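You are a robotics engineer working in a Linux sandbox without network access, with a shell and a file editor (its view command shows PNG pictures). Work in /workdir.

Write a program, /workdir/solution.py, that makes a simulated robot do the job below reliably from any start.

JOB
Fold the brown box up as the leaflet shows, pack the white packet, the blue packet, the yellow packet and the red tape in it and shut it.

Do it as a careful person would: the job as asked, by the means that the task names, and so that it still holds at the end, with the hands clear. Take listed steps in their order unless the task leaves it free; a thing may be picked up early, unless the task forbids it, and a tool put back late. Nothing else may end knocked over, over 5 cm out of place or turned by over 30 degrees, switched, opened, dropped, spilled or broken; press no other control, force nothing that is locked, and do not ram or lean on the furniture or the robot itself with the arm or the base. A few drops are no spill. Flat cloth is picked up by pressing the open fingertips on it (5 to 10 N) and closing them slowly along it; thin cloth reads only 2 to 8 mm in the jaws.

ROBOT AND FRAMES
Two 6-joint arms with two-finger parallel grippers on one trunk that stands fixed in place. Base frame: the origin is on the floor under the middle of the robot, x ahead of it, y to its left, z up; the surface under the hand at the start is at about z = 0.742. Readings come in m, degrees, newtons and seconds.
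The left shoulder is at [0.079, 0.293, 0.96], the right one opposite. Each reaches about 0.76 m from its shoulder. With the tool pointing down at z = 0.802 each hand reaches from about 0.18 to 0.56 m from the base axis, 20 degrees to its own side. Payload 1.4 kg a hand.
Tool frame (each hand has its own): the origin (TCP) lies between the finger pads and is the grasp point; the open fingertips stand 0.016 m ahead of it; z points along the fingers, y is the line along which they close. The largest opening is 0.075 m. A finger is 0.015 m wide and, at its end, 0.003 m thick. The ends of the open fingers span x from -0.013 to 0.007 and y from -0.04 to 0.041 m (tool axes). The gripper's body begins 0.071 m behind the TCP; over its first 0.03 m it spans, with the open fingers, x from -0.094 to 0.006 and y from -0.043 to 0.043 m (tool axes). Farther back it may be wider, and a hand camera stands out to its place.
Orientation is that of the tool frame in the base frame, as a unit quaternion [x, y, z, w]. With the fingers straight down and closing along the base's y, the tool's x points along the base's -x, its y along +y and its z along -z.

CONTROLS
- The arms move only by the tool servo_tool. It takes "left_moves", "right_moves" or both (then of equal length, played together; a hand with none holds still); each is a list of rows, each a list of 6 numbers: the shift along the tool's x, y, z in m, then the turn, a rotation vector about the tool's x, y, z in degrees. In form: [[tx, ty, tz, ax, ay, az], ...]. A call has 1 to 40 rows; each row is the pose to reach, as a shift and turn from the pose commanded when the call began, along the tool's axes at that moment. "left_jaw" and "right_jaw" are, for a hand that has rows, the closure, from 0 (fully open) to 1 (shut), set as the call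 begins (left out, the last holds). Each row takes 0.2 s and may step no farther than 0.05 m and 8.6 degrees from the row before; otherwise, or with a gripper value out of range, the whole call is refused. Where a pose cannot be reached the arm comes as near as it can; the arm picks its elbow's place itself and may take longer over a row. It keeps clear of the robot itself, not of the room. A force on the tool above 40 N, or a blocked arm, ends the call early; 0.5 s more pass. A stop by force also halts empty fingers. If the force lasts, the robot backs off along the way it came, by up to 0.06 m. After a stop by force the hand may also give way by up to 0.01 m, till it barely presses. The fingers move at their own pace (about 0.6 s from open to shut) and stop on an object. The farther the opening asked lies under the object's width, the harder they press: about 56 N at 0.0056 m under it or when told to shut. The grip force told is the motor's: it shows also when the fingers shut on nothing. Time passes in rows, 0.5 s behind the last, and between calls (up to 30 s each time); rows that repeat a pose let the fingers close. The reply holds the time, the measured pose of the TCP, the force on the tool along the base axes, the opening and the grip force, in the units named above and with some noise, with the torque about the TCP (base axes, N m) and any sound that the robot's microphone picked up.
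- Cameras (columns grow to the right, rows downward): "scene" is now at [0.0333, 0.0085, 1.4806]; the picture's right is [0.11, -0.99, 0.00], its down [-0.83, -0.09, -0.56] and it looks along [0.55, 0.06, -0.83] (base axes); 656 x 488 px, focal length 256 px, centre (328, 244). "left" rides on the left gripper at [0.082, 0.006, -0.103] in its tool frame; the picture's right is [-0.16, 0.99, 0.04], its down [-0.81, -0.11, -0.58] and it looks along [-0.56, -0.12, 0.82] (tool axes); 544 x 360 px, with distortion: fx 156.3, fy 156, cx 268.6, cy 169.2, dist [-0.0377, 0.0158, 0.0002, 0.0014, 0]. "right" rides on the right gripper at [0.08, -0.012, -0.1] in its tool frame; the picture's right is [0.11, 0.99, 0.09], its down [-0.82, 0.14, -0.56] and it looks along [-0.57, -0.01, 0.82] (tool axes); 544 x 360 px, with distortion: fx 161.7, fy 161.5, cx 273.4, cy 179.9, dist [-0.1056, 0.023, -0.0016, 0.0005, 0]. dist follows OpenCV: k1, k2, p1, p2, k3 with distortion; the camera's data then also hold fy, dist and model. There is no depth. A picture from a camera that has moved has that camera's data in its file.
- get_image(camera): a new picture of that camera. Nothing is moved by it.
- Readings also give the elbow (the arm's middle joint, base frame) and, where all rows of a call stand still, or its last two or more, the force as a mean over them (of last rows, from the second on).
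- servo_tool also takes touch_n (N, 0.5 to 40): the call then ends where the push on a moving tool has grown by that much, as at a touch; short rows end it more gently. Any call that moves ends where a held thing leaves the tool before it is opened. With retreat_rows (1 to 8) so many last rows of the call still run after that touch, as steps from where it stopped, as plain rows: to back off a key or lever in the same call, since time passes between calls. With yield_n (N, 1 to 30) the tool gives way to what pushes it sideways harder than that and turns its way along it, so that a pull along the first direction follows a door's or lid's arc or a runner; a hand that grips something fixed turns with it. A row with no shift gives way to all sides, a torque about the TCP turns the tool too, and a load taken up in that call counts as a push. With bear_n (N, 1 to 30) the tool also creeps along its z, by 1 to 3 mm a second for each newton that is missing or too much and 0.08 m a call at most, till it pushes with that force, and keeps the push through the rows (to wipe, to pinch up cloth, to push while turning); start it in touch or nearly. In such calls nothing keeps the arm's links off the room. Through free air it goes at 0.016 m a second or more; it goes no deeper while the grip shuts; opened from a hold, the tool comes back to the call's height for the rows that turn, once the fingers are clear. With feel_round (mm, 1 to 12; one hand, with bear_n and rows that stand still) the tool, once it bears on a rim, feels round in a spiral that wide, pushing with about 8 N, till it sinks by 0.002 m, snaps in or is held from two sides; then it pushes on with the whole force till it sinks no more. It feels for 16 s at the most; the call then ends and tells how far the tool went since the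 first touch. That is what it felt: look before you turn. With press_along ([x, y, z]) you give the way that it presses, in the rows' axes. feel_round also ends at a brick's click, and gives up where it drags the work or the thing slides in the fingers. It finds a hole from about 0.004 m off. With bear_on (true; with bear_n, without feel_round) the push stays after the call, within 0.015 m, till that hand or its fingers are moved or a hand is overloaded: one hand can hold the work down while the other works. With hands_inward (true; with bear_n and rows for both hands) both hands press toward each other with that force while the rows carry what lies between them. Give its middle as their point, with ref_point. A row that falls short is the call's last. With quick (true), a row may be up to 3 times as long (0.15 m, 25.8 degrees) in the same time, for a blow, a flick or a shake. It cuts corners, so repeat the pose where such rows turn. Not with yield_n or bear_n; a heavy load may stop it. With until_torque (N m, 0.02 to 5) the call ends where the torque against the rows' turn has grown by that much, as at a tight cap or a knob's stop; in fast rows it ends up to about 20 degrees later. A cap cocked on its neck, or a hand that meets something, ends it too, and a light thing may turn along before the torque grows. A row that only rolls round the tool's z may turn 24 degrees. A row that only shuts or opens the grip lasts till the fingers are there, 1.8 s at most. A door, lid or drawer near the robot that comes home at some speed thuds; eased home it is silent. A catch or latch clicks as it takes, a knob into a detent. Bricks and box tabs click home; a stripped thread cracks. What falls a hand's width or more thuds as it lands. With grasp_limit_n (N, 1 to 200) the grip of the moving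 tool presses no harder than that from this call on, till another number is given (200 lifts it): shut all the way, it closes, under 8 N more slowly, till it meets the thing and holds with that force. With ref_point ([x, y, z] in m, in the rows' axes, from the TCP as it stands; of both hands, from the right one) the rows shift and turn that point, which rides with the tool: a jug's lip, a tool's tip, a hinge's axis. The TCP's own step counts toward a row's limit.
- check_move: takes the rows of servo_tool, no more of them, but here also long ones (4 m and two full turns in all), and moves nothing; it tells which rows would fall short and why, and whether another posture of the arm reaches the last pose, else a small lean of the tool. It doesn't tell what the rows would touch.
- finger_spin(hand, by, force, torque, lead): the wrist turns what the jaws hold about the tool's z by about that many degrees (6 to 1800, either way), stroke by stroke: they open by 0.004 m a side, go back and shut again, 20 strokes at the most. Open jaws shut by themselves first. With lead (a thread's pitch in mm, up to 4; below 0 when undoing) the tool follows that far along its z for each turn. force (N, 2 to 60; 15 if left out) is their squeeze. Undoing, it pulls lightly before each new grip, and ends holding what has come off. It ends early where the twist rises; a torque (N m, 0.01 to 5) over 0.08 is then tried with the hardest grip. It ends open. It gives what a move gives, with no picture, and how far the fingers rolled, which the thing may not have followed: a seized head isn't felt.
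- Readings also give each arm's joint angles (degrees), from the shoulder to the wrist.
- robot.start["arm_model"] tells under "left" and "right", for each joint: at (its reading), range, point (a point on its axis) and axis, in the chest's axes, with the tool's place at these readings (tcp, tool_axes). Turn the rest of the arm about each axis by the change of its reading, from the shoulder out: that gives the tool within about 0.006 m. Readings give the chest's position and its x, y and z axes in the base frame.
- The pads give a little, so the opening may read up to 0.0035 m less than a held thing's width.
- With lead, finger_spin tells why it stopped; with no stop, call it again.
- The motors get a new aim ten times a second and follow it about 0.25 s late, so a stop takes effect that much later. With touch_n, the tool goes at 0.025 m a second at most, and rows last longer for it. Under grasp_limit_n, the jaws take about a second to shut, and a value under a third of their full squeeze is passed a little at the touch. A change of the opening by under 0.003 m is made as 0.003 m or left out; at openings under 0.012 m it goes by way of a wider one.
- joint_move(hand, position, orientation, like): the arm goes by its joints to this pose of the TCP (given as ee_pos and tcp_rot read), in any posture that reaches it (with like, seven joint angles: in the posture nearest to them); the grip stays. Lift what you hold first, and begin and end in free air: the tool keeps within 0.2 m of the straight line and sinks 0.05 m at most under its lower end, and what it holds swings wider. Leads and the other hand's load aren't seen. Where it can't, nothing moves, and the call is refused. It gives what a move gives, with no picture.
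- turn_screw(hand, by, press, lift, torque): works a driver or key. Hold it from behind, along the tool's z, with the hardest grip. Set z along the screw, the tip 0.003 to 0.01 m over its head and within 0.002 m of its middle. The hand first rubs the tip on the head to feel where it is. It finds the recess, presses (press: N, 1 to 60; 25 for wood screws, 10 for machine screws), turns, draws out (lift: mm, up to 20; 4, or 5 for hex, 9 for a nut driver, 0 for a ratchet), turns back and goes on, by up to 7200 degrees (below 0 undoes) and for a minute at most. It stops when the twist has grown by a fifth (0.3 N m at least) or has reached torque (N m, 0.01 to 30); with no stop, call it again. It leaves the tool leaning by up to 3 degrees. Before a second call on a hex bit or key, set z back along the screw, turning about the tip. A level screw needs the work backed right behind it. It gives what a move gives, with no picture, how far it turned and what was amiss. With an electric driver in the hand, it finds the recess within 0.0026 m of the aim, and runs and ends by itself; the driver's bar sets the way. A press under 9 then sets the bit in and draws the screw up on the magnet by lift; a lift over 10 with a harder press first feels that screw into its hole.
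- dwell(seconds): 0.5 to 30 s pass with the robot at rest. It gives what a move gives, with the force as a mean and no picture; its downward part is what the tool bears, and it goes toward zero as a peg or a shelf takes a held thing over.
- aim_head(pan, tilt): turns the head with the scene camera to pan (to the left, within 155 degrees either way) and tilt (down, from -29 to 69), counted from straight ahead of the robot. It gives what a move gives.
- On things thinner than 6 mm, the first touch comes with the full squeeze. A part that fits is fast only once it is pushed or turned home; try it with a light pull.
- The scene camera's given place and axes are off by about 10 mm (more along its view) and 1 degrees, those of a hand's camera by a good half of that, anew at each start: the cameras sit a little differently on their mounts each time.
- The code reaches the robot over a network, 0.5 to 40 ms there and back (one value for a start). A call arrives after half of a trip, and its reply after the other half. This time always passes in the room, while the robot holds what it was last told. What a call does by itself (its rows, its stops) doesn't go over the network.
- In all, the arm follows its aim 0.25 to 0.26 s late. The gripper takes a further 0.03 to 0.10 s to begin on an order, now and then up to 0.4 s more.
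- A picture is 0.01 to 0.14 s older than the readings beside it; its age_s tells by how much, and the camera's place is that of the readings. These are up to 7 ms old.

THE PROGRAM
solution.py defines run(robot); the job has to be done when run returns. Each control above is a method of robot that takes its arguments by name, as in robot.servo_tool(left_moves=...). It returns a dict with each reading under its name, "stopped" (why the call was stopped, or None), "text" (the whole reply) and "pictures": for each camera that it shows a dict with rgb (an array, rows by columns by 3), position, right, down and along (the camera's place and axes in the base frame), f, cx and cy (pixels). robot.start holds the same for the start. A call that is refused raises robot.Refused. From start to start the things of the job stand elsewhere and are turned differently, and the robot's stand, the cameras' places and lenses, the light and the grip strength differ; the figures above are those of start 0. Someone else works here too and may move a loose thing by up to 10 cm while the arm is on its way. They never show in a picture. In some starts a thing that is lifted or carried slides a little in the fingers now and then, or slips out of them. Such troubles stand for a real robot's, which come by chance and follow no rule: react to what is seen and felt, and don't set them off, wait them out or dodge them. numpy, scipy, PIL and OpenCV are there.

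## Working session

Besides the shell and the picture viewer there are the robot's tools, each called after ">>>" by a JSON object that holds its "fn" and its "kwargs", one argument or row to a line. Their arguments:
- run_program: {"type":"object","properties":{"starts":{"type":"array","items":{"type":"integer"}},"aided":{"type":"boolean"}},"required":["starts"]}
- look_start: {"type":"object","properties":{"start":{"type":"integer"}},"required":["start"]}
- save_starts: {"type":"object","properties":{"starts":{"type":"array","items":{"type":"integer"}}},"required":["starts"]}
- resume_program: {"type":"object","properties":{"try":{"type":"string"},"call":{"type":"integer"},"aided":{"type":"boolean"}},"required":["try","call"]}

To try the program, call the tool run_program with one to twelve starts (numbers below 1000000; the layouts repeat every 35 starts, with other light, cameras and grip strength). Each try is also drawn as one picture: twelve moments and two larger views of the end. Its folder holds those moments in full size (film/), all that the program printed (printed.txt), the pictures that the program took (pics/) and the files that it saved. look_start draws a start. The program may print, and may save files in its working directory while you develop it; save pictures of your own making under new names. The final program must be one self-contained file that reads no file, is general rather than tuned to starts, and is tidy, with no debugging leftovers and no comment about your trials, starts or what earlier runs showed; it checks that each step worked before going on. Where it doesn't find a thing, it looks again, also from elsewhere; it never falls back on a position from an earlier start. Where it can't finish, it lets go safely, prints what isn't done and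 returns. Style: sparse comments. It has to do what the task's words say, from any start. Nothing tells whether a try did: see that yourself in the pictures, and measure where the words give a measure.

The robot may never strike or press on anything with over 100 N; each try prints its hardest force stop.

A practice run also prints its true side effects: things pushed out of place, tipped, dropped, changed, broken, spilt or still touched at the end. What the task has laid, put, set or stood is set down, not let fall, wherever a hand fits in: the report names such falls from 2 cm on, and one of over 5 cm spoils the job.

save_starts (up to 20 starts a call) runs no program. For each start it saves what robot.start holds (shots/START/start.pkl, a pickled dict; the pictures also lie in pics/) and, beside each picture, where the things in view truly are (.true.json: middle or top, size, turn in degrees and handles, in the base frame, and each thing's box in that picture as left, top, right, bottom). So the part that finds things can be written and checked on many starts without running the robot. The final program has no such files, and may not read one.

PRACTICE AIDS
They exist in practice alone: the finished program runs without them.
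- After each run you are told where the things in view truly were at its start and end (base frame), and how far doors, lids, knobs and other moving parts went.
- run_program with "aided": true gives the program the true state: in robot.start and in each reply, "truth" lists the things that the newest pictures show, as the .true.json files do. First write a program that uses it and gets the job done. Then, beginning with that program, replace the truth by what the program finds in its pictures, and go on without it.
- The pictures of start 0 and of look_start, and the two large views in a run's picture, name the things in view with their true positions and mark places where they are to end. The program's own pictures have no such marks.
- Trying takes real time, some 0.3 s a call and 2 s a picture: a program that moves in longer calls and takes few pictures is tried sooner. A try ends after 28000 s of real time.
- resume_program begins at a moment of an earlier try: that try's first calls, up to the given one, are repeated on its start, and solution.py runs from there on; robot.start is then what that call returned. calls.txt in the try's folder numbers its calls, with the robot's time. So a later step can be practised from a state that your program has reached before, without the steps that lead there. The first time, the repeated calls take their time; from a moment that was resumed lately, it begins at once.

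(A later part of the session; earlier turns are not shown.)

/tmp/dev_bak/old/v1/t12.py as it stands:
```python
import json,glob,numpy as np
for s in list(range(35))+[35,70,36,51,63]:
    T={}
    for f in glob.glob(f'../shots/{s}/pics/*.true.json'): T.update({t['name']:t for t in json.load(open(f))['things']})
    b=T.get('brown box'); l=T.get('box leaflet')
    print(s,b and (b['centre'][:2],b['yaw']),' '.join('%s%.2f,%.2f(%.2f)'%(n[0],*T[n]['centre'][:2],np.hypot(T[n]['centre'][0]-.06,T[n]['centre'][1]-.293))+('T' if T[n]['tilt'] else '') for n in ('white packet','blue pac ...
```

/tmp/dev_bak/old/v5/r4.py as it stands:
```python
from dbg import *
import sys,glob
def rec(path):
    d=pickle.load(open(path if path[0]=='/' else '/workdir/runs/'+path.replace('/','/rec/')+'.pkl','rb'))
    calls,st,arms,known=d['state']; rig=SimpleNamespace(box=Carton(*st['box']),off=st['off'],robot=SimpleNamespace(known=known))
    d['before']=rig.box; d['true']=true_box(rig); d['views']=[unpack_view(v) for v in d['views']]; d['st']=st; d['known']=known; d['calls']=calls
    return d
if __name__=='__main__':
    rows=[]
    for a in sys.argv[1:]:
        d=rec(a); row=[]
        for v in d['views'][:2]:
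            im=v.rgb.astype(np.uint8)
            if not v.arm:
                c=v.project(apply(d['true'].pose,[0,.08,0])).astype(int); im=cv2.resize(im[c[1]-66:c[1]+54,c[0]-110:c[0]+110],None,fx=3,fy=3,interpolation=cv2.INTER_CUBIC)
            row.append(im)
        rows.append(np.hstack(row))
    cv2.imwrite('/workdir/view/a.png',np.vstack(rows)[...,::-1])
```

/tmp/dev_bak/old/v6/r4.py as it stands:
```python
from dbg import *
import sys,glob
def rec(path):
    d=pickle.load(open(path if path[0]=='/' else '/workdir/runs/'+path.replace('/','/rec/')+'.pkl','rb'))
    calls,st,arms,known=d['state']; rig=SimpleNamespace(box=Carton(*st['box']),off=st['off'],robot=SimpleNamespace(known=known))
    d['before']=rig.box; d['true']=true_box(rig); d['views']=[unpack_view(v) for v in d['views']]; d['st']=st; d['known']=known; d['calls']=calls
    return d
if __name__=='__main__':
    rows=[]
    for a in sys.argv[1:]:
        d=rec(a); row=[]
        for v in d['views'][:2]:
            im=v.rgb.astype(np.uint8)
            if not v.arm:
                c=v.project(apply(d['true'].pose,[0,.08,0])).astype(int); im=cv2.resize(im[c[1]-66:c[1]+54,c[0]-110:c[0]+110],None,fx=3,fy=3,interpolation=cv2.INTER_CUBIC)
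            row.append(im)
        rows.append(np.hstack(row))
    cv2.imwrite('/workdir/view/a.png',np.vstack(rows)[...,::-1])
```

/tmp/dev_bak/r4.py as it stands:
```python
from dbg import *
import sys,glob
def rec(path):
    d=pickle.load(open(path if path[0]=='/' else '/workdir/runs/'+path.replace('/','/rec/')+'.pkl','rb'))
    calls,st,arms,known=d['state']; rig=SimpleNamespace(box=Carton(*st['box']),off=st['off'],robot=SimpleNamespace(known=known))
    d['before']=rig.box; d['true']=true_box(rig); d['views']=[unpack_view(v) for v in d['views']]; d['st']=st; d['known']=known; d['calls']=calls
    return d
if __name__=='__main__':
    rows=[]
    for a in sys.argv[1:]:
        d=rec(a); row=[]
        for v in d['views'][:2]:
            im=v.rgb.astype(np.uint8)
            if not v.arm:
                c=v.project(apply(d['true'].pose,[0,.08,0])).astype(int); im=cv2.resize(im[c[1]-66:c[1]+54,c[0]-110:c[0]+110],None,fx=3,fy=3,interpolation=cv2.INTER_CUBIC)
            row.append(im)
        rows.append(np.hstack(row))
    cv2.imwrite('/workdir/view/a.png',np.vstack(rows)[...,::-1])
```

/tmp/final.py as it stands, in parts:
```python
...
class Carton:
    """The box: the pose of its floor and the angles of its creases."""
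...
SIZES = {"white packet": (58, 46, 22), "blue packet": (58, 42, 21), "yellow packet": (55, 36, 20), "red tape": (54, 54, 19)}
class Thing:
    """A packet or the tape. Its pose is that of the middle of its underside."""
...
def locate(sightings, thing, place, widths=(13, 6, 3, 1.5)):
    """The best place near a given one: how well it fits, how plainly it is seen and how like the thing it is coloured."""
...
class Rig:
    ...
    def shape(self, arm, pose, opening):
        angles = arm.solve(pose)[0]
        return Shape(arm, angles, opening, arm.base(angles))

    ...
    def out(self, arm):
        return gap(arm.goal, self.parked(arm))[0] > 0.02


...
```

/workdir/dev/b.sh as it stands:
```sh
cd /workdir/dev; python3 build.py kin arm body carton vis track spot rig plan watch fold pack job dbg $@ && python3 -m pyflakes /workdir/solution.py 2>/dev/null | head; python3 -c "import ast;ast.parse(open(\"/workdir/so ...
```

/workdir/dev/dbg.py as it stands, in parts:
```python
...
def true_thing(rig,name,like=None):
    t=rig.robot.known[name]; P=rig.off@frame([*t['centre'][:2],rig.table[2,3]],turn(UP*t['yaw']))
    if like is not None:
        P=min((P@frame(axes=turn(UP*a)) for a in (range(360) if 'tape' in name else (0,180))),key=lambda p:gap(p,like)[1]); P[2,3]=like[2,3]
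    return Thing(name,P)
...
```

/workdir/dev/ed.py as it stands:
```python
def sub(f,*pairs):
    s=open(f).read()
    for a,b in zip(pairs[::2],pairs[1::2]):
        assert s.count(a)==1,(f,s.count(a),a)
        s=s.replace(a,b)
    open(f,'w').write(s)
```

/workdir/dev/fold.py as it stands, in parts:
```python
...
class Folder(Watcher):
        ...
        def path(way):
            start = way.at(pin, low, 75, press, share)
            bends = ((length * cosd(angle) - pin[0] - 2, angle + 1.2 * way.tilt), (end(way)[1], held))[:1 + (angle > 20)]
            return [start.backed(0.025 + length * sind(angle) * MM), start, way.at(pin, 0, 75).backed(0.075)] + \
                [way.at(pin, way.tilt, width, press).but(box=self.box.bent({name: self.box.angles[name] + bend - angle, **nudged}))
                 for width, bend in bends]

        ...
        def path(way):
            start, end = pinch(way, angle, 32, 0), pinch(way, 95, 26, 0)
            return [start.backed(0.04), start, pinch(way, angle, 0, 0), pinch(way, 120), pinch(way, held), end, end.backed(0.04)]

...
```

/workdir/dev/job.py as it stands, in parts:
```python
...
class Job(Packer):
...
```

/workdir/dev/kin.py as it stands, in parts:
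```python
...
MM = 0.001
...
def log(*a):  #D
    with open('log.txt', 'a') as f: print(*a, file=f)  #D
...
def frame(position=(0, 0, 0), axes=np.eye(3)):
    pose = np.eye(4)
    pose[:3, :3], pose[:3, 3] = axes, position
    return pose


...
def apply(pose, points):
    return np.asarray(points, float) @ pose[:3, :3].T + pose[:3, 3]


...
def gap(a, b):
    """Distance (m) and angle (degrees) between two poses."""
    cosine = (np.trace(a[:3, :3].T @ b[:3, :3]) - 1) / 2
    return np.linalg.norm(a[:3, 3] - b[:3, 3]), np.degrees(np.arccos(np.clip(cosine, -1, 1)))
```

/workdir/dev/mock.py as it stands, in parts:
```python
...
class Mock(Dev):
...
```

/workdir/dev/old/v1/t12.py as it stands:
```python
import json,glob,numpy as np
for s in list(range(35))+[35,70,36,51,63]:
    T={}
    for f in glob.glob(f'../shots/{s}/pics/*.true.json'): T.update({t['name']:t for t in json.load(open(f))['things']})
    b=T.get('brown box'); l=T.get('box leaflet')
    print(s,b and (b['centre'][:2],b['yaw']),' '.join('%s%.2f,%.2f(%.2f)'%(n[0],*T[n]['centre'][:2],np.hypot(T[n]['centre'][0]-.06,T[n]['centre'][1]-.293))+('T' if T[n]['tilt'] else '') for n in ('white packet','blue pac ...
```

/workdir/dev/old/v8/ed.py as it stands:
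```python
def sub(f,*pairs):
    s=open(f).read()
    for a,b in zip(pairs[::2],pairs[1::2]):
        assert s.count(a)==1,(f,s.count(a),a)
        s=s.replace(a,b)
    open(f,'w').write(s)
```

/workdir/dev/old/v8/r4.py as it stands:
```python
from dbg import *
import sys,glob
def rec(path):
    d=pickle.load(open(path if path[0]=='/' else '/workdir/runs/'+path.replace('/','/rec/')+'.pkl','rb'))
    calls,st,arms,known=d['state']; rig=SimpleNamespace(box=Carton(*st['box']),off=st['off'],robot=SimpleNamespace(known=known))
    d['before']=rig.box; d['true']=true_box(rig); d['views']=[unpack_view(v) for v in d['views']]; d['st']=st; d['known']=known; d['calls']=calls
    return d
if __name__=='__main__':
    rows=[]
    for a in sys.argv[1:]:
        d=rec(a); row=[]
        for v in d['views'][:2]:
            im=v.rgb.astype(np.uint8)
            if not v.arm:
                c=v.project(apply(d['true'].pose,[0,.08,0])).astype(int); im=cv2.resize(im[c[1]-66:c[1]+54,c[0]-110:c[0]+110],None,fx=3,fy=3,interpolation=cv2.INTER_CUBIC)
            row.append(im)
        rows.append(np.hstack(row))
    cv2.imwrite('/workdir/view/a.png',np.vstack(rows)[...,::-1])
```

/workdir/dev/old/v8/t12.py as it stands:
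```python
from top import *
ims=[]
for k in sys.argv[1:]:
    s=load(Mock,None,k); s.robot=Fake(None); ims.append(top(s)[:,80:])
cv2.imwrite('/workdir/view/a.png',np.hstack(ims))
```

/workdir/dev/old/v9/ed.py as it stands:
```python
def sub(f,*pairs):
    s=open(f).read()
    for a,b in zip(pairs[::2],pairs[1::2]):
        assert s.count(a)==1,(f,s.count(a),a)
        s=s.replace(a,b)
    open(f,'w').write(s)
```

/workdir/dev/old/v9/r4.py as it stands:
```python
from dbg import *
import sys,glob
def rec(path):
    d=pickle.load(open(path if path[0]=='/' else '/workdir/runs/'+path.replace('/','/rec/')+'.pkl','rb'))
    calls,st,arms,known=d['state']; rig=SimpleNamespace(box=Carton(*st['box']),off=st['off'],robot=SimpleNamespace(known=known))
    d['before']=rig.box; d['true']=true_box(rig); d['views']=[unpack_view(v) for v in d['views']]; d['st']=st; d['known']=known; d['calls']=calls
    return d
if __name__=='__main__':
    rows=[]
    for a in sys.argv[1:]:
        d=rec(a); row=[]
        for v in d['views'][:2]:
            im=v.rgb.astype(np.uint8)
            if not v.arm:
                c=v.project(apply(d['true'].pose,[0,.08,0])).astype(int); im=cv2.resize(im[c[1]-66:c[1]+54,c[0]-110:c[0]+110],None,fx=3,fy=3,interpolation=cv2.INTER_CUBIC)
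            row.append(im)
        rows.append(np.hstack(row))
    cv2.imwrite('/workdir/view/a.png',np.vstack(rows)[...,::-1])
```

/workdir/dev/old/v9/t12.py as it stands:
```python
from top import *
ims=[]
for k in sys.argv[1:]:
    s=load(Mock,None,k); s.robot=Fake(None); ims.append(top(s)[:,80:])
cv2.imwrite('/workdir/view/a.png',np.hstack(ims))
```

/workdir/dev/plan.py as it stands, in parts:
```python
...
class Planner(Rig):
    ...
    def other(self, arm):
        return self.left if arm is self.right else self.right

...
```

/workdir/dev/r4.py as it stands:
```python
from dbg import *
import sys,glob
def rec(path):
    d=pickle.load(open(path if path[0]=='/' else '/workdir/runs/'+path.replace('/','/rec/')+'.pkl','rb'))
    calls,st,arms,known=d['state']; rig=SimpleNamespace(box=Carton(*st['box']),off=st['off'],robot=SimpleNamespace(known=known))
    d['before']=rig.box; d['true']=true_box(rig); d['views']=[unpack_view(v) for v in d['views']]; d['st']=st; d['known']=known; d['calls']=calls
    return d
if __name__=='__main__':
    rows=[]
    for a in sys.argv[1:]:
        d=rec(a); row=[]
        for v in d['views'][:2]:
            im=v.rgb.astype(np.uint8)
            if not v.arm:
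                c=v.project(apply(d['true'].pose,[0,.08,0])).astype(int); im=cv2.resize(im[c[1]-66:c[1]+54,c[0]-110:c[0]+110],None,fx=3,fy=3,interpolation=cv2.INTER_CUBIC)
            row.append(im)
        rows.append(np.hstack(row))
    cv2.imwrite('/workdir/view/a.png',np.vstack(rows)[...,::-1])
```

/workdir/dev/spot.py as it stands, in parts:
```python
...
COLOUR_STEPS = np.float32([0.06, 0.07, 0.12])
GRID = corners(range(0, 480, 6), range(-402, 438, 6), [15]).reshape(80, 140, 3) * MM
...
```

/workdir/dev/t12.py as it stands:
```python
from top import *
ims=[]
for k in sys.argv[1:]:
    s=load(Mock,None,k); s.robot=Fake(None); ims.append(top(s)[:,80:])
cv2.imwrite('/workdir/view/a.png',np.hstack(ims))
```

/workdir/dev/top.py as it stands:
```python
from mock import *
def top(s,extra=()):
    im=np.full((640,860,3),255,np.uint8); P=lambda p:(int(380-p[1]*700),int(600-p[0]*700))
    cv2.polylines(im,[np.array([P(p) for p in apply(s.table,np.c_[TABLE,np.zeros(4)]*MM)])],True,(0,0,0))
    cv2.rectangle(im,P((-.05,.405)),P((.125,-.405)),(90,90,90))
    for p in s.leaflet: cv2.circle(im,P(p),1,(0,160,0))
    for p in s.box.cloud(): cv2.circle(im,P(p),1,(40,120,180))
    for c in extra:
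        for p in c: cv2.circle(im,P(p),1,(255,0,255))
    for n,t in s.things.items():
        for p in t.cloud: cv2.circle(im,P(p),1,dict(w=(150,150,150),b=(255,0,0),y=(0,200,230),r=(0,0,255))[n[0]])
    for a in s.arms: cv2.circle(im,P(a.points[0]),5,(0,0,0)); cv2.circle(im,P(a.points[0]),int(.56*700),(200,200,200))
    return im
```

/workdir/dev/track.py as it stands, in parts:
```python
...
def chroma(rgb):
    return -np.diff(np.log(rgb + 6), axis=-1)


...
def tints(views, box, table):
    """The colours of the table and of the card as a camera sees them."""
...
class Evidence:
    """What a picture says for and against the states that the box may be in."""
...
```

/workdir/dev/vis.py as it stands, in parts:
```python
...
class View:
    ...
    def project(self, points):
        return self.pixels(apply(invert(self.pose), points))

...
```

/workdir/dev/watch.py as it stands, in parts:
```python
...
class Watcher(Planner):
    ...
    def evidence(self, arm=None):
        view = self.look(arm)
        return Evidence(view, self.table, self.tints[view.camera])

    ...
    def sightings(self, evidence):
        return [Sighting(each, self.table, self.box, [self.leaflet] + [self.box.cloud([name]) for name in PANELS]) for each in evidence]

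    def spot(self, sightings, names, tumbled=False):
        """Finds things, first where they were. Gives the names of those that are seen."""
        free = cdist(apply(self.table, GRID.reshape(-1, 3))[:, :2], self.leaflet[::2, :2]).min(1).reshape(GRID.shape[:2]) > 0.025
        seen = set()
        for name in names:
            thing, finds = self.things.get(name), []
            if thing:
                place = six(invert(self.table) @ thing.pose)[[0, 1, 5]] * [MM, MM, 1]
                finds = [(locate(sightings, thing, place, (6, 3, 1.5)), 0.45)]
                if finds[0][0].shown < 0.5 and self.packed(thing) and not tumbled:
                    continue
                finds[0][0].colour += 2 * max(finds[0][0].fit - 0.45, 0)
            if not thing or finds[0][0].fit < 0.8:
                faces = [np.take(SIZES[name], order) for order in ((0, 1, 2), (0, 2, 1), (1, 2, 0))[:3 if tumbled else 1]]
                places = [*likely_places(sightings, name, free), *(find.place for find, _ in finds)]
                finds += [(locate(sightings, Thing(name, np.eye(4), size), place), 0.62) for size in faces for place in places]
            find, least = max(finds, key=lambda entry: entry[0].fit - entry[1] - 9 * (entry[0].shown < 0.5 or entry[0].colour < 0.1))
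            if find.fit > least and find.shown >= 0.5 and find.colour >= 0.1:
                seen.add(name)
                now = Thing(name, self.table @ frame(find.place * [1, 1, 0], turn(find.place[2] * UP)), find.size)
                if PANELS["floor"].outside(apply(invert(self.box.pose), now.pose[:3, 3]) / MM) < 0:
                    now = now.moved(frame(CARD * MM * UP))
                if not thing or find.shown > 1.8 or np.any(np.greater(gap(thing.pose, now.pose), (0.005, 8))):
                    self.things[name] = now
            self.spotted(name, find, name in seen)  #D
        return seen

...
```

```bash
cd /workdir/dev; cat spot.py
```

```text
from track import *

# ---------------------------------------------------------------- finding the things

# The colours of each thing's body and printed band against the table's: red over green, green over blue, brightness.
PRINTS = {"white packet": ((0.04, 0.02, 0.48), (0.19, 0.06, 0.12)), "blue packet": ((-0.17, -0.15, 0.22), (-0.17, -0.22, -0.05)),
          "yellow packet": ((0.17, 0.72, 0.15), (0.09, 0.1, -0.2)), "red tape": ((0.95, 0.08, -0.3), (0.95, 0.08, -0.3))}
COLOUR_STEPS = np.float32([0.06, 0.07, 0.12])
GRID = corners(range(0, 480, 6), range(-402, 438, 6), [15]).reshape(80, 140, 3) * MM


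def off_hue(colours, hue):
    """How far colours are from a hue, which may be paler or stronger."""
    (x, y), (u, v) = np.moveaxis(colours[..., :2], -1, 0), np.moveaxis(hue[..., :2], -1, 0)
    share = np.clip((x * u + y * v) / (u * u + v * v), 0.65, 1.6)
    return (x - share * u) ** 2 + (y - share * v) ** 2


class Sighting:
    """What a picture says of the things that lie on the table or in the box."""

    def __init__(self, evidence, table, box, tall):
        view = self.view = evidence.view
        self.evidence, self.seen, self.card = evidence, invert(view.pose) @ table, (evidence.tint[1] - evidence.tint[0]) / COLOUR_STEPS[:2]
        for points in tall:
            view.hide(apply(invert(view.pose), points[points[:, 2] > table[2, 3] + 0.022]), 1)
        colours = np.float32(np.dstack([chroma(view.rgb) - evidence.tint[0], np.log(view.rgb.sum(2) + 18)]) / COLOUR_STEPS)
        self.colours = [np.dstack([cv2.GaussianBlur(colours, (0, 0), k / 2), ndimage.morphological_gradient(colours[..., 2], 2 * k + 1)]) for k in (1, 2, 3, 4)]
        self.masks = np.dstack([view.hidden, cv2.erode(silhouette(view, box_borders(view, box)), np.ones((5, 5)))])
        colours, on_card, ground = self.at(GRID, 0)
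        ground &= on_card | (np.hypot(colours[..., 0], colours[..., 1]) < 1)
        ground &= ndimage.morphological_gradient(colours[..., 2], 3) < 1.5
        self.light = ndimage.gaussian_filter(ground * colours[..., 2], 6) / ndimage.gaussian_filter(ground + 1e-6, 6)

    def at(self, points, blur):
        """The colours at points of the table's frame, whether card is behind them, and whether they are in sight."""
        local = np.float32(points) @ np.float32(self.seen[:3, :3].T) + np.float32(self.seen[:3, 3])
        pixels = self.view.pixels(local)
        masks = sample(self.masks, pixels) > 0
        return sample(self.colours[blur], pixels), masks[..., 1], self.view.shows(local, 1) & ~masks[..., 0]

    def likeness(self, name, points, wanted, light, blur=0):
        """From -1 where points look like the ground or another thing to 1 where they have the wanted colours."""
        colours, on_card, shown = self.at(points, blur)
        colours[..., 2] -= light
        wanted = wanted / COLOUR_STEPS
        rivals = [self.card] + [PRINTS[other][0] / COLOUR_STEPS for other in PRINTS if other not in (name, "white packet")]
        ground = np.min([off_hue(colours, hue) for hue in rivals] + [np.sum(colours[..., :3] ** 2, -1) + 99 * on_card], 0)
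        miss = off_hue(colours, wanted) + np.fmax(np.abs(colours[..., 2] - wanted[..., 2]) - 2 - 2 * on_card, 0) ** 2
        return (ground - miss) / (ground + miss + 2) * shown, np.tanh(colours[..., 3] / 3) * shown, shown

    def scores(self, thing, places):
        """For each of the places (x, y, turn): how well the thing fits, how its body's colour does, and how much of that shows."""
        eye = invert(self.seen)[:3, 3] - [*places[:, :2].mean(0), 0]
        scale = self.view.focal[0] * MM / np.linalg.norm(eye)
        cell = np.argmin(np.linalg.norm(GRID[..., :2] - places[:, :2].mean(0), axis=2))
        spins = Rotation.from_rotvec(places[:, 2:] * UP, degrees=True).as_matrix().transpose(0, 2, 1)
        origins = (places * [1, 1, 0])[:, None]

        (body, band), height = np.array(PRINTS[thing.name]), thing.size[2] * MM * UP
        edge, ways = rim(thing.outline, 6.9)
        outward = np.cross(ways, UP)
        top = np.vstack([edge - 3 * outward, edge[::2] - 8 * outward[::2] if thing.round else edge[::2] * [0.6, 0.45, 0]])
        banded = (top[:, 1] > 0.14 * thing.size[1]) & (thing.size[2] < 25) & (not thing.round)
        border = corners(np.linspace(-0.42, 0.42, 8) * thing.size[0], 0.14 * thing.size[1] + np.array([-1.5, 2]), [0])
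        top, edge, border = (points * MM @ spins + origins for points in (top, edge, border))
        ways, outward = ways @ spins, outward @ spins
        facing = (outward @ unit(eye) > 0.08)[..., None]

        like = partial(self.likeness, thing.name, light=self.light.flat[cell], blur=min(int(2.5 * scale), 3))
        printed, busy, shown = like(top + height, np.where(banded[:, None], band, body))
        sides, around = (like(points, body * [1, 1, np.nan]) for points in (edge + height / 2, edge + height * ~facing + (3 + 1 / scale) * MM * outward))
        fits = printed @ np.where(banded, 0.6, 1) + (busy - 0.5 * shown) @ banded
        fits += 0.5 * (sides[0] * facing[..., 0] - np.maximum(around[0], around[1]) + 0.3 * around[2]).sum(1)
        colours, _, clear = self.at(border + height, 0)
        fits += 1.5 * banded.any() * (np.tanh((colours[:, ::2, 2] - colours[:, 1::2, 2]) / 2 - 0.3) * clear[:, ::2] * clear[:, 1::2]).sum(1)
        for weight, points in ((1, edge + height), (0.6 * facing[..., 0], edge)):
            pixels, ahead = (self.view.pixels(apply(self.seen, points + shift * ways)) for shift in (0, MM))
            fits -= (weight * (self.evidence.across(pixels, unit(ahead - pixels)) + 0.15) * self.at(points, 0)[2]).sum(1)
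        return np.array([fits / len(banded), printed[:, ~banded].mean(1), shown.mean(1)]) * np.clip(5 * scale * unit(eye)[2] - 0.4, 0, 3)


def locate(sightings, thing, place, widths=(13, 6, 3, 1.5)):
    """The best place near a given one: how well it fits, how plainly it is seen and how like the thing it is coloured."""
    wide = widths[0] > 6
    shifts = np.linspace(-widths[0], widths[0], 5 + 2 * wide) * MM
    places = place + corners(shifts, shifts, [0] if thing.round else range(0, 360, 15) if wide else shifts * 1800)
    fits, colours, shown = sum(sighting.scores(thing, places) for sighting in sightings)
    if len(widths) == 1:
        k = np.argmax(fits)
        return SimpleNamespace(place=places[k], size=thing.size, fit=fits[k] / (shown[k] + 0.2), shown=shown[k], colour=colours[k] / (shown[k] + 0.2))
    sectors = (places[:, 2] - place[2] + 40) // 90
    starts = [places[np.argmax(np.where(sectors == sector, fits, -99))] for sector in set(sectors)]
    return max((locate(sightings, thing, start, widths[1:]) for start in starts), key=lambda found: found.fit * found.shown ** 0.5)


def likely_places(sightings, name, free):
    """The places where the pictures show most of a thing's colour."""
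    likeness = sum(np.maximum(each.likeness(name, GRID, PRINTS[name][0], each.light)[0], -0.3) for each in sightings)
    likeness = ndimage.gaussian_filter(likeness, 2.8) - ndimage.gaussian_filter(likeness, 7) / 2
    peaks = np.where((likeness == ndimage.maximum_filter(likeness, 7)) & free, likeness, -9)
    return GRID.reshape(-1, 3)[np.argsort(-peaks, None)[:3]] * [1, 1, 0]
```

```bash
cd /workdir/dev; rm -f ../view/a.png; cat > r5.py <<'EOF'
from r4 import *
rows=[]
for a in sys.argv[1:]:
    d=rec(a.split(':')[0]); row=[]; st=rec(a.split('/')[0]+'/'+a.split(':')[1])['st'] if ':' in a else d['st']
    print(a,{n[0]:(np.round(v[0][:3,3]*1000),v[1]) for n,v in st['things'].items()},{k:np.round(v,3).tolist() for k,v in st['tints'].items()})
    for v in d['views'][:2]:
        im=v.rgb.astype(np.uint8); c=np.zeros(2,int); k=1
        if not v.arm:
            c=v.project(apply(d['true'].pose,[-.08,0,0])).astype(int)-[136,90]; k=2; im=cv2.resize(im[c[1]:c[1]+180,c[0]:c[0]+272],None,fx=2,fy=2,interpolation=cv2.INTER_CUBIC)
        im=np.ascontiguousarray(im)
        for n,t in st['things'].items(): cv2.putText(im,n[0],tuple(map(int,np.clip((v.project(t[0][:3,3])-c)*k,-999,999))),0,.5,(0,255,0))
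        row.append(im)
    rows.append(np.hstack((row*2)[:2]))
cv2.imwrite('/workdir/view/a.png',np.vstack(rows)[...,::-1])
EOF
python3 r5.py 119_start628/75:91 119_start628/783:786
```

```text
119_start628/75:91 {'w': (array([508., 250., 744.]), array([58., 46., 22.])), 'b': (array([512., 252., 744.]), array([58., 42., 21.])), 'y': (array([588., -37., 744.]), array([55., 36., 20.])), 'r': (array([554.,  76., 744.]), array([54., 54., 19.]))} {'right': [[0.039000000804662704, 0.15700000524520874], [0.25099998712539673, 0.3840000033378601]], 'left': [[0.00800000037997961, 0.1889999955892563], [0.2199999988079071, 0.4000000059604645]], 'scene': [[0.08100000023841858, 0.18000000715255737], [0.30300000309944153, 0.4699999988079071]]}
119_start628/783:786 {'w': (array([353., 124., 747.]), array([58., 46., 22.])), 'b': (array([358., 125., 747.]), array([58., 42., 21.])), 'y': (array([391.,  34., 747.]), array([55., 36., 20.])), 'r': (array([414., 104., 747.]), array([54., 54., 19.]))} {'right': [[0.039000000804662704, 0.15700000524520874], [0.25099998712539673, 0.3840000033378601]], 'left': [[0.00800000037997961, 0.1889999955892563], [0.2199999988079071, 0.4000000059604645]], 'scene': [[0.08100000023841858, 0.18000000715255737], [0.30300000309944153, 0.4699999988079071]]}
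```

View /workdir/view/a.png

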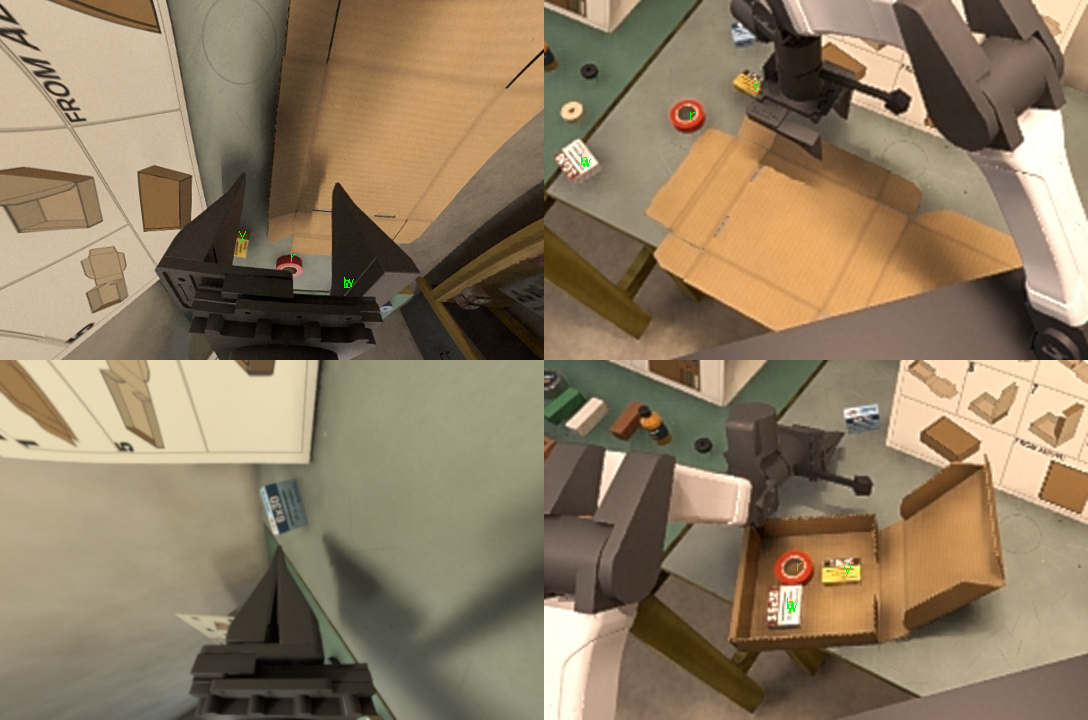

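```bash
cd /workdir/dev; cat s2.py s3.py; grep -n "def chroma" -A6 *.py | head -12; python3 - <<'EOF'
import sys; sys.argv=['x']
from r4 import *
d=rec('119_start628/786'); v=[v for v in d['views'] if not v.arm][0]
for p in ([356,122,768],[668,-48,770]):
    c=v.project(np.array(p)*MM).astype(int); print(v.rgb[c[1]-4:c[1]+5:2,c[0]-4:c[0]+6:2].astype(int).reshape(5,-1))
EOF
```

```text
from s1 import *
import vis
s,V=views_of(sys.argv[1]); box=s.box.pose
for reaches in ((30, 25, 16, 10, 6, 3, 2), (12, 6, 3, 2, 2)):
    traced = [(view, trace) for view in V if (trace := trace_blank(view, box, reaches if view.arm else (5, 3, 2)))]
    s.head, box, misses = calibrate(s.arms, box, traced)
    for view in V: view.pose = view.placed(s.head)
for k,(v,t) in enumerate(traced):
    if v.camera=='right':
        h,b,m=calibrate(s.arms,box,traced[:k]+traced[k+1:]); a=s.right
        print(k,np.abs(m).max(1)[8:],a.offsets,a.shift*1000,six(a.mount),b[:3,3]*1000)
from mock import *
import json,glob,time
s=load(Mock,None,'106_start261/304'); s.robot=Fake(None)
for a in s.arms: a.offsets,a.foot,a.mount,a.shift=np.zeros(6),np.eye(4),np.eye(4),np.zeros(3); s.jump(a,s.parked(a)); a.opening=.075
s.head=np.eye(4)
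def first(run):
    f=sorted(glob.glob(f'/workdir/runs/{run}/pics/*scene.json'))[1]
    p=json.load(open(f)); p['rgb']=cv2.imread(f[:-4]+'png')[...,::-1]
    s.robot.get_image=lambda camera:dict(text='',pictures={camera:p})
    return s.look()
if __name__=='__main__':
  for run in sys.argv[1:]:
    view=first(run); out=[run]
    for k in range(2):
        warmth = 15 * (view.rgb[..., 0] - view.rgb[..., 2]) / (view.rgb.sum(2) + 30)
        box, score = seek(view, warmth, OUTLINE, frame([0.45, 0, 0.7435], turn(180 * UP)), (300, 480, 180))
        out+=['%.2f'%score, trace_blank(view,box,(5,3,2)) is not None]
        view.hide(apply(invert(view.pose)@box,np.c_[OUTLINE,0*OUTLINE[:,0]]*MM))
    print(*out,'sat %.2f'%(view.rgb.min(2)>250).mean(),flush=True)
track.py:79:def chroma(rgb):
track.py-80-    return -np.diff(np.log(rgb + 6), axis=-1)
track.py-81-
track.py-82-
track.py-83-def bare_table(view, table, shrink=1):
track.py-84-    """The part of a picture that shows the table before the leaflet."""
track.py-85-    tile = corners((0, 50), (0, 50), [0])[[0, 1, 3, 2]]
[[255 241 212 255 255 232 157 147 122 255 255 231 255 250 222]
 [251 208 182 255 255 241 180 166 143 255 248 221 255 255 227]
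 [255 216 189 255 255 236 217 197 172 247 226 197 255 241 205]
 [183 142 115 255 255 241 252 237 211 255 243 214 255 254 220]
 [230 184 156 255 255 241 255 255 239 208 190 161 255 252 221]]
[[169 158 145 181 180 173 193 201 201 205 215 218 189 201 205]
 [170 154 141 219 218 217 131 146 159 133 150 164 198 213 225]
 [229 213 205 255 252 250 212 214 217 182 182 183 104 108 111]
 [140 131 125 149 138 129  85  78  73 151 145 139 111 110 108]
 [ 92  88  84 121 116 112 126 128 126  80  82  82  78  80  79]]
```

```bash
cd /workdir/dev; cat > k1.py <<'EOF'
from mock import *
from r4 import rec
import glob
os.makedirs('/tmp/mock/k',exist_ok=True); os.chdir('/tmp/mock/k')
tot=np.zeros(3,int)
for run in sys.argv[2:]:
    files=sorted(glob.glob(f'/workdir/runs/{run}/rec/*.pkl'),key=lambda f:int(os.path.basename(f)[:-4]))[::int(sys.argv[1])]; out=[]
    for f in files:
        d=rec(f); k=run+'/'+os.path.basename(f)[:-4]
        s=Mock.__new__(Mock); s.__dict__.update(d['st']); s.box=Carton(*d.get('fit',d['st']['box'])); s.things={n:Thing(n,*v) for n,v in s.things.items()}
        s.robot=SimpleNamespace(known=d['known']); s.spotted=lambda *a:0
        if not all(n in d['known'] and n in s.things for n in SIZES): continue
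        for n in SIZES:
            T=true_thing(s,n,s.things[n].pose)
            if gap(T.pose,s.things[n].pose)[0]>.03 and d['age'].get(n,0)>d['calls']-3: s.things[n]=T
        seen=s.spot(Job.sightings(s,[Evidence(v,s.table,s.tints[v.arm or 'scene']) for v in d['views']]),SIZES,bool(os.environ.get('TUMBLE')))
        for n in SIZES:
            if d['age'].get(n,0)<=d['calls']-3: continue
            e=gap(true_thing(s,n,s.things[n].pose).pose,s.things[n].pose)[0]
            flat=(s.things[n].size[2]<25)==(d['known'][n].get('tilt',0)<45)
            j=0 if n in seen and e<.012 and flat else 2 if n in seen else 1; tot[j]+=1
            if j==2: out.append(f"{d['calls']}{n[0]}:{e*1000:.0f}"+'F'*(not flat))
    print(run,*out,end=' | ',flush=True)
print('right, unseen, wrong',tot)
EOF
export OMP_NUM_THREADS=1; A="119_start628 119_start611 119_start646 119_start681"; B="112_start542 112_start556 112_start558 112_start576 107_start491 107_start492 107_start495 107_start496 107_start497"
time ( (timeout 280 python3 k1.py 3 $A > /tmp/k1.txt 2>&1 &); timeout 280 python3 k1.py 6 $B; sleep 3; cat /tmp/k1.txt )
cat > e_.py <<'EOF'
from ed import sub
sub('spot.py','''        colours = np.float32(np.dstack([chroma(view.rgb) - evidence.tint[0], np.log(view.rgb.sum(2) + 18)]) / COLOUR_STEPS)
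''','''        hues, clipped = chroma(view.rgb) - evidence.tint[0], view.rgb > 250
        hues[(hues < 0) & clipped[..., :2] | (hues > 0) & clipped[..., 1:]] = 0
        colours = np.float32(np.dstack([hues, np.log(view.rgb.sum(2) + 18)]) / COLOUR_STEPS)
''')
sub('watch.py','''        free = cdist(apply(self.table, GRID.reshape(-1, 3))[:, :2], self.leaflet[::2, :2]).min(1).reshape(GRID.shape[:2]) > 0.025
''','''        def plain(find):
            here = self.table @ frame(find.place * [1, 1, 0])
            taken = any(gap(here, other.pose)[0] < 0.022 for other in self.things.values() if other is not thing)
            return find.shown >= 0.5 and find.colour >= 0.1 and not taken

        free = cdist(apply(self.table, GRID.reshape(-1, 3))[:, :2], self.leaflet[::2, :2]).min(1).reshape(GRID.shape[:2]) > 0.025
''','''            find, least = max(finds, key=lambda entry: entry[0].fit - entry[1] - 9 * (entry[0].shown < 0.5 or entry[0].colour < 0.1))
            if find.fit > least and find.shown >= 0.5 and find.colour >= 0.1:
''','''            find, least = max(finds, key=lambda entry: (plain(entry[0]), entry[0].fit - entry[1]))
            if find.fit > least and plain(find):
''')
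EOF
python3 e_.py
time ( (timeout 280 python3 k1.py 3 $A > /tmp/k1.txt 2>&1 &); timeout 280 python3 k1.py 6 $B; sleep 3; cat /tmp/k1.txt )
```

```text
112_start542 | 112_start556 | 112_start558 733b:2F 772b:5F | 112_start576 962b:6F | 107_start491 | 107_start492 | 107_start495 | 107_start496 | 107_start497 | right, unseen, wrong [393  53   3]
119_start628 75b:360 745b:12 786b:14F 823b:13F | 119_start611 | 119_start646 782w:444 | 119_start681 739b:351 | right, unseen, wrong [415  53   6]
112_start542 | 112_start556 | 112_start558 733b:2F 772b:5F | 112_start576 962b:6F | 107_start491 | 107_start492 | 107_start495 | 107_start496 | 107_start497 | right, unseen, wrong [395  51   3]
119_start628 745b:12 786b:14F 823b:13F | 119_start611 | 119_start646 782w:444 | 119_start681 | right, unseen, wrong [415  55   4]
real	1m29.820s
user	1m23.451s
sys	0m1.003s

real	1m18.560s
user	1m13.644s
sys	0m0.953s
```

```bash
cd /workdir/dev; for d in 119_start681 119_start628 112_start542 112_start558 112_start576 119_start611 119_start716 109_start523; do echo $d; grep -A2 "^[0-9]* slide [byw]" ../runs/$d/log.txt | grep -v "^--" | sed -E 's/ (box|[A-Za-z]{2,4}=)[^ ]*//g; s/ packet//' | awk '/slide/{c=toupper(substr($3,1,1)); printf "\n%s %s %s", $1,$3,$4; next} {printf " | %s %s",$5,$6; for(i=7;i<=NF;i++) if (substr($i,1,2)==c"=") printf " %s",$i}'; echo; done | grep -v '^$'; rm -f ../view/a.png; python3 r5.py 119_start646/782; grep " 78[0-9] \|^7[678][0-9] " ../runs/119_start646/log.txt | cut -c1-150
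```

```text
119_start681
839 blue l(35,90,0)1.0 | e1,1,-1 F1,0,5 | e0,-0,0 F-4,2,3 B=612,-5,745/-159
852 blue l(35,90,0)0.9 | e6,-0,-9 F-2,1,5 B=612,-5,746/-159 | e6,-2,-8 F-3,1,4 B=601,41,745/-161
864 blue r(35,-90,0)0.3 | 2 right | e3,4,-11 F-0,-1,3
877 blue l(35,0,0)0.8 | e2,0,-0 F-2,1,5 | e16,-8,-20 F-2,1,1 B=590,-48,745/-161
899 blue l(35,0,0)0.6 | e1,1,-0 F2,-0,3 | e20,-9,-19 F-4,0,2 B=580,-35,745/-161
920 blue l(35,0,0)1.0 | e1,-1,0 F-5,1,5 | e18,-9,-20 F-6,1,1 B=567,-19,745/-161
939 blue l(35,0,0)0.8 | e2,-1,-1 F3,-1,5 | e19,-6,-16 F-2,1,1 B=558,-10,745/-161
961 blue l(35,90,0)1.0 | e11,-4,-16 F1,-0,1 | e14,-5,-19 F-4,-1,1 B=514,-21,745/-151
119_start628
761 blue l(62,90,0)0.8 | e-2,2,2 F0,0,4 | e12,-1,-20 F-4,1,1 B=701,-52,757/-91
773 blue l(62,90,0)1.0 | e-2,1,2 F1,-0,4 | e11,-1,-20 F-3,2,2 B=668,-48,767/-93/T90
112_start542
747 yellow r(35,0,0)0.2 | e17,7,-21 F2,1,5 | e19,13,-20 F-4,-3,0 Y=585,-158,750/-145
766 yellow r(35,90,0)0.1 | e9,4,-12 F-0,0,5 Y=586,-158,750/-145 | e12,7,-13 F-1,-2,4 Y=588,-176,750/-142
777 yellow r(35,-90,0)0.8 | e7,4,-12 F-1,0,2 Y=592,-178,750/-144 | e10,4,-12 F0,0,4 Y=539,-189,750/-144
112_start558
696 blue l(62,90,0)0.4 | e0,-1,1 F3,-0,5 | e12,2,-20 F-5,0,4 B=651,-52,763/-97/T160
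708 yellow l(35,0,0)0.1 | e0,1,2 F-0,0,5 | e1,-1,0 F-2,2,4 Y=560,5,756/-138
721 blue l(45,90,0)1.0 | e-0,-0,-0 F-1,-0,5 | e0,-1,-1 F-4,1,3 B=642,-12,756/-106/T180
733 blue l(35,90,0)0.9 | e1,-0,2 F-0,0,4 B=641,-12,757/-106/T180 | e1,-1,-1 F-2,2,4 B=623,73,756/-106/T180
112_start576
782 blue l(55,-90,0)0.1 | e4,1,-7 F-0,-0,4 | e3,0,-5 F-7,2,1 B=591,-59,745/175
794 blue l(45,0,0)1.0 | e2,0,-2 F1,-0,4 | e14,-12,-21 F-3,2,2 B=591,-17,756/175/T90
119_start611
795 blue l(62,90,0)1.0 | e2,-0,-4 F-1,0,3 | e2,0,-2 F-5,2,2 B=560,-21,745/170
119_start716
787 blue l(62,90,0)1.0 | e2,2,-4 F1,-1,5 B=641,-68,745/170 | e1,-1,-3 F-2,1,3 B=593,5,745/171
109_start523
701 blue l(62,90,0)0.4 | e-1,1,2 F0,0,3 B=705,-54,757/-91 | e9,-1,-21 F-3,2,2 B=703,-53,757/-91
721 blue l(68,90,0)0.3 | e-2,1,2 F1,-1,5 B=703,-55,761/-91/T9 | e0,-2,-2 F-2,2,3 B=685,36,756/-89
733 blue l(55,-90,0)1.0 | e0,-0,-1 F0,-0,3 B=685,36,757/-89 | e16,-1,-21 F2,-1,4 B=680,38,757/-90
753 blue l(55,-90,0)1.0 | e2,0,-3 F-1,0,5 | e2,-0,-2 F-5,1,2 B=635,58,756/-89
766 blue l(35,-90,0)0.6 | e-0,2,-2 F6,-1,5 B=635,58,757/-89 | e2,1,-2 F-5,1,3 B=555,97,757/-93
119_start646/782 {'w': (array([423., 204., 736.]), array([58., 46., 22.])), 'b': (array([641., -66., 736.]), array([58., 42., 21.])), 'y': (array([366., 113., 736.]), array([55., 36., 20.])), 'r': (array([ 276., -520.,  736.]), array([54., 54., 19.]))} {'left': [[0.01600000075995922, 0.023000000044703484], [0.19599999487400055, 0.35600000619888306]], 'right': [[0.03200000151991844, 0.01600000075995922], [0.18000000715255737, 0.2939999997615814]], 'scene': [[-0.1120000034570694, -0.007000000216066837], [0.03700000047683716, 0.2709999978542328]]}
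763 stroke flap 97 r(0,180,0,26)0.5
779 carry yellow packet  r()0.6 r(0,34,34)0.7
  782 see2 0.73
  782 spot w True fit 0.76 shown 0.6 col 0.73 [436.7 -79.9 -74.9]
  786 down: r 141,-46,7 e1,2,-2 F-1,1,-0 o60.0 |
  787 grip: r 138,-46,4 e-1,2,-3 F1,-1,2 o35.5 |
  788 leg: r 138,-46,71 e-2,2,-5 F0,0,-1 o35.4 | Y=368,114,811/25
```

View /workdir/view/a.png

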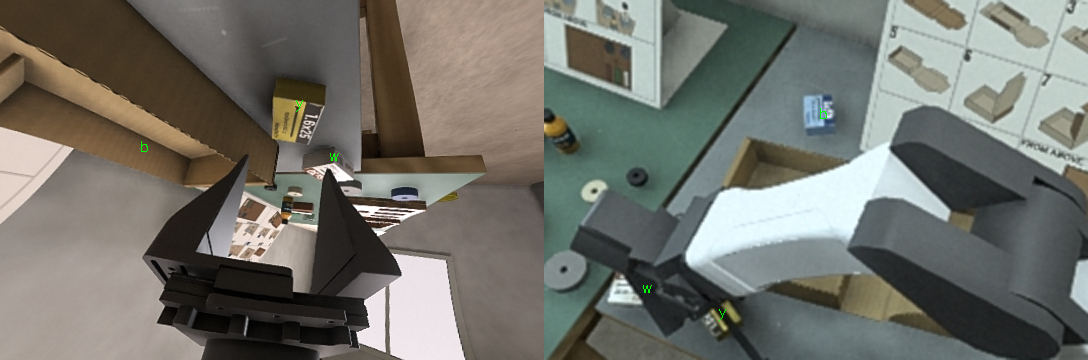

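```bash
cd /workdir/runs; grep -B3 -A22 "^747 slide" 112_start542/log.txt | cut -c1-170;  grep -B1 -A32 "^852 slide" 119_start681/log.txt | cut -c1-170; cd ../dev; rm ../view/a.png; python3 t12.py 119_start681/852 119_start681/899
```

```text
  740 leg: r -36,-37,41 e3,2,-4 F-0,1,-0 o52.6 | R=469,-28,784/45
  741 set: r -37,-39,9 e2,1,2 F-1,-0,1 o52.6 | R=469,-27,752/45
  745 see2 0.71
747 slide yellow packet r(35,0,0)0.2
  751 on: r -156,21,2 e17,7,-21 F2,1,5 |
  752 slid: r -138,74,3 e19,13,-20 F-4,-3,0 | Y=585,-158,750/-145
  755 see2 0.72
  SETBACK the yellow packet doesn't follow the finger
  760 see2 0.69 LBe=93/87
  762 see1 0.73
  764 see2 0.71
766 slide yellow packet r(35,90,0)0.1
  771 on: r -173,37,8 e9,4,-12 F-0,0,5 | Y=586,-158,750/-145
  772 slid: r -151,87,7 e12,7,-13 F-1,-2,4 | box407,-94/170 B=365,-124,753/-101 R=450,-63,752/38 W=378,-52,754/-10 Y=588,-176,750/-142 bw=39
  775 see2 0.76 moved21,36/-6
777 slide yellow packet r(35,-90,0)0.8
  783 on: r -240,30,8 e7,4,-12 F-1,0,2 | Y=592,-178,750/-144
  784 slid: r -191,50,8 e10,4,-12 F0,0,4 | Y=539,-189,750/-144
  787 see2 0.70
789 carry yellow packet slots r()0.4 r(90,0,0)0.6
  travel lacks 0.4 14 2 right [6.8 1.9]
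  793 see2 0.65
  795 down: r -148,70,3 e1,0,1 F-0,-1,0 o74.9 |
  796 grip: r -147,70,-1 e2,0,-3 F2,1,-0 o54.2 | Y=538,-190,750/-143
  797 leg: r -147,71,66 e2,1,-6 F-1,-0,-1 o54.2 | Y=538,-191,817/-143
  798 leg: r -36,45,72 e2,0,-3 F-2,-1,-1 o54.2 | Y=433,-146,822/-11
  850 see2 0.72 bw=34/25! LBe=77/89!
852 slide blue packet l(35,90,0)0.9
  858 on: l -186,29,12 e6,-0,-9 F-2,1,5 | B=612,-5,746/-159
  859 slid: l -159,-15,13 e6,-2,-8 F-3,1,4 | B=601,41,745/-161
  862 see2 0.72 bw=34/25! LBe=76/89!
864 slide blue packet r(35,-90,0)0.3
  travel lacks 0.4 26 2 right [6.8 1.9]
  871 on: r -125,-89,10 e3,4,-11 F-0,-1,3 |
  872 slid: r -150,1,12 e0,8,-10 F-1,-2,2 | box455,52/158 B=590,-47,745/-161 LBe=88 W=499,69,749/70 Y=485,13,748/75
  875 see2 0.62 bw=34/25! LBe=88/88
  875 spot y True fit 0.58 shown 3.4 col 0.79 [ 3.4  1.1 -0.6]
877 slide blue packet l(35,0,0)0.8
  884 on: l -157,37,24 e2,0,-0 F-2,1,5 |
  885 slid: l -119,-15,4 e16,-8,-20 F-2,1,1 | box442,66/159 B=590,-48,745/-161 Ls=92 R=400,49,747/86 W=486,83,749/71 Y=473,26,748/76 bw=24
  888 see2 0.71 moved17,-5/2 bw=33/24!
  SETBACK the blue packet doesn't follow the finger
  893 see2 0.72 bw=33/24! lid=29/41!
  895 see1 0.74 bw=33/24! lid=29/41! flap=29/54!
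  897 see2 0.71 bw=33/24! lid=30/41! flap=29/54!
899 slide blue packet l(35,0,0)0.6
  905 on: l -174,50,23 e1,1,-0 F2,-0,3 | box441,66/159 R=399,49,747/86 lid=41
  906 slid: l -115,9,4 e20,-9,-19 F-4,0,2 | box424,77/160 B=580,-35,745/-161 R=384,59,747/86 W=471,94,749/72 Y=459,37,748/76
  909 see2 0.73 moved21,-5/1 bw=33/24! lid=30/40!
  SETBACK the blue packet doesn't follow the finger
  914 see2 0.72 bw=32/24! lid=30/40!
  916 see1 0.77 bw=33/24! lid=30/40! flap=29/54!
  918 see2 0.74 bw=32/24! lid=30/40! flap=29/54!
920 slide blue packet l(35,0,0)1.0
  924 on: l -180,45,24 e1,-1,0 F-5,1,5 | lid=40
  925 slid: l -124,7,4 e18,-9,-20 F-6,1,1 | box415,83/159 B=567,-19,745/-161 R=376,66,747/85 W=464,98,749/70 Y=450,42,748/75
  928 see2 0.75 moved11,-2/-1 bw=32/24!
  SETBACK the blue packet doesn't follow the finger
  933 see2 0.74 lid=30/40!
  935 see1 0.76 bw=32/24! lid=31/40! flap=28/54!
```

View /workdir/view/a.png

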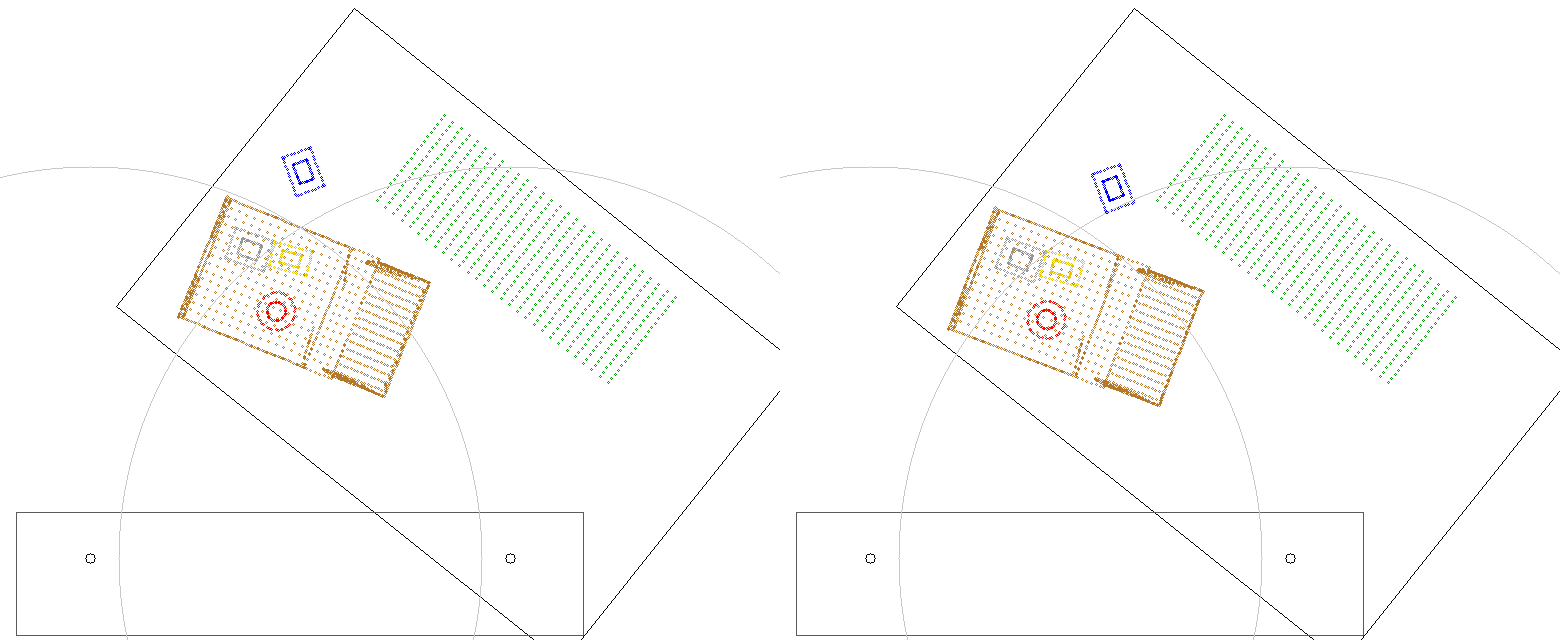

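```bash
cd /workdir/dev; cat > e_.py <<'EOF'
from ed import sub
sub('watch.py','''                finds += [(locate(sightings, Thing(name, np.eye(4), size), place), 0.62) for size in faces for place in places]
''','''                least = 0.8 if thing and finds[0][0].shown < 0.5 else 0.62
                finds += [(locate(sightings, Thing(name, np.eye(4), size), place), least) for size in faces for place in places]
''')
EOF
python3 e_.py; export OMP_NUM_THREADS=1; timeout 200 python3 k1.py 3 119_start646 119_start628; bash b.sh aided x2
```

```text
119_start646 | 119_start628 786b:14F 823b:13F | right, unseen, wrong [184  33   2]
```

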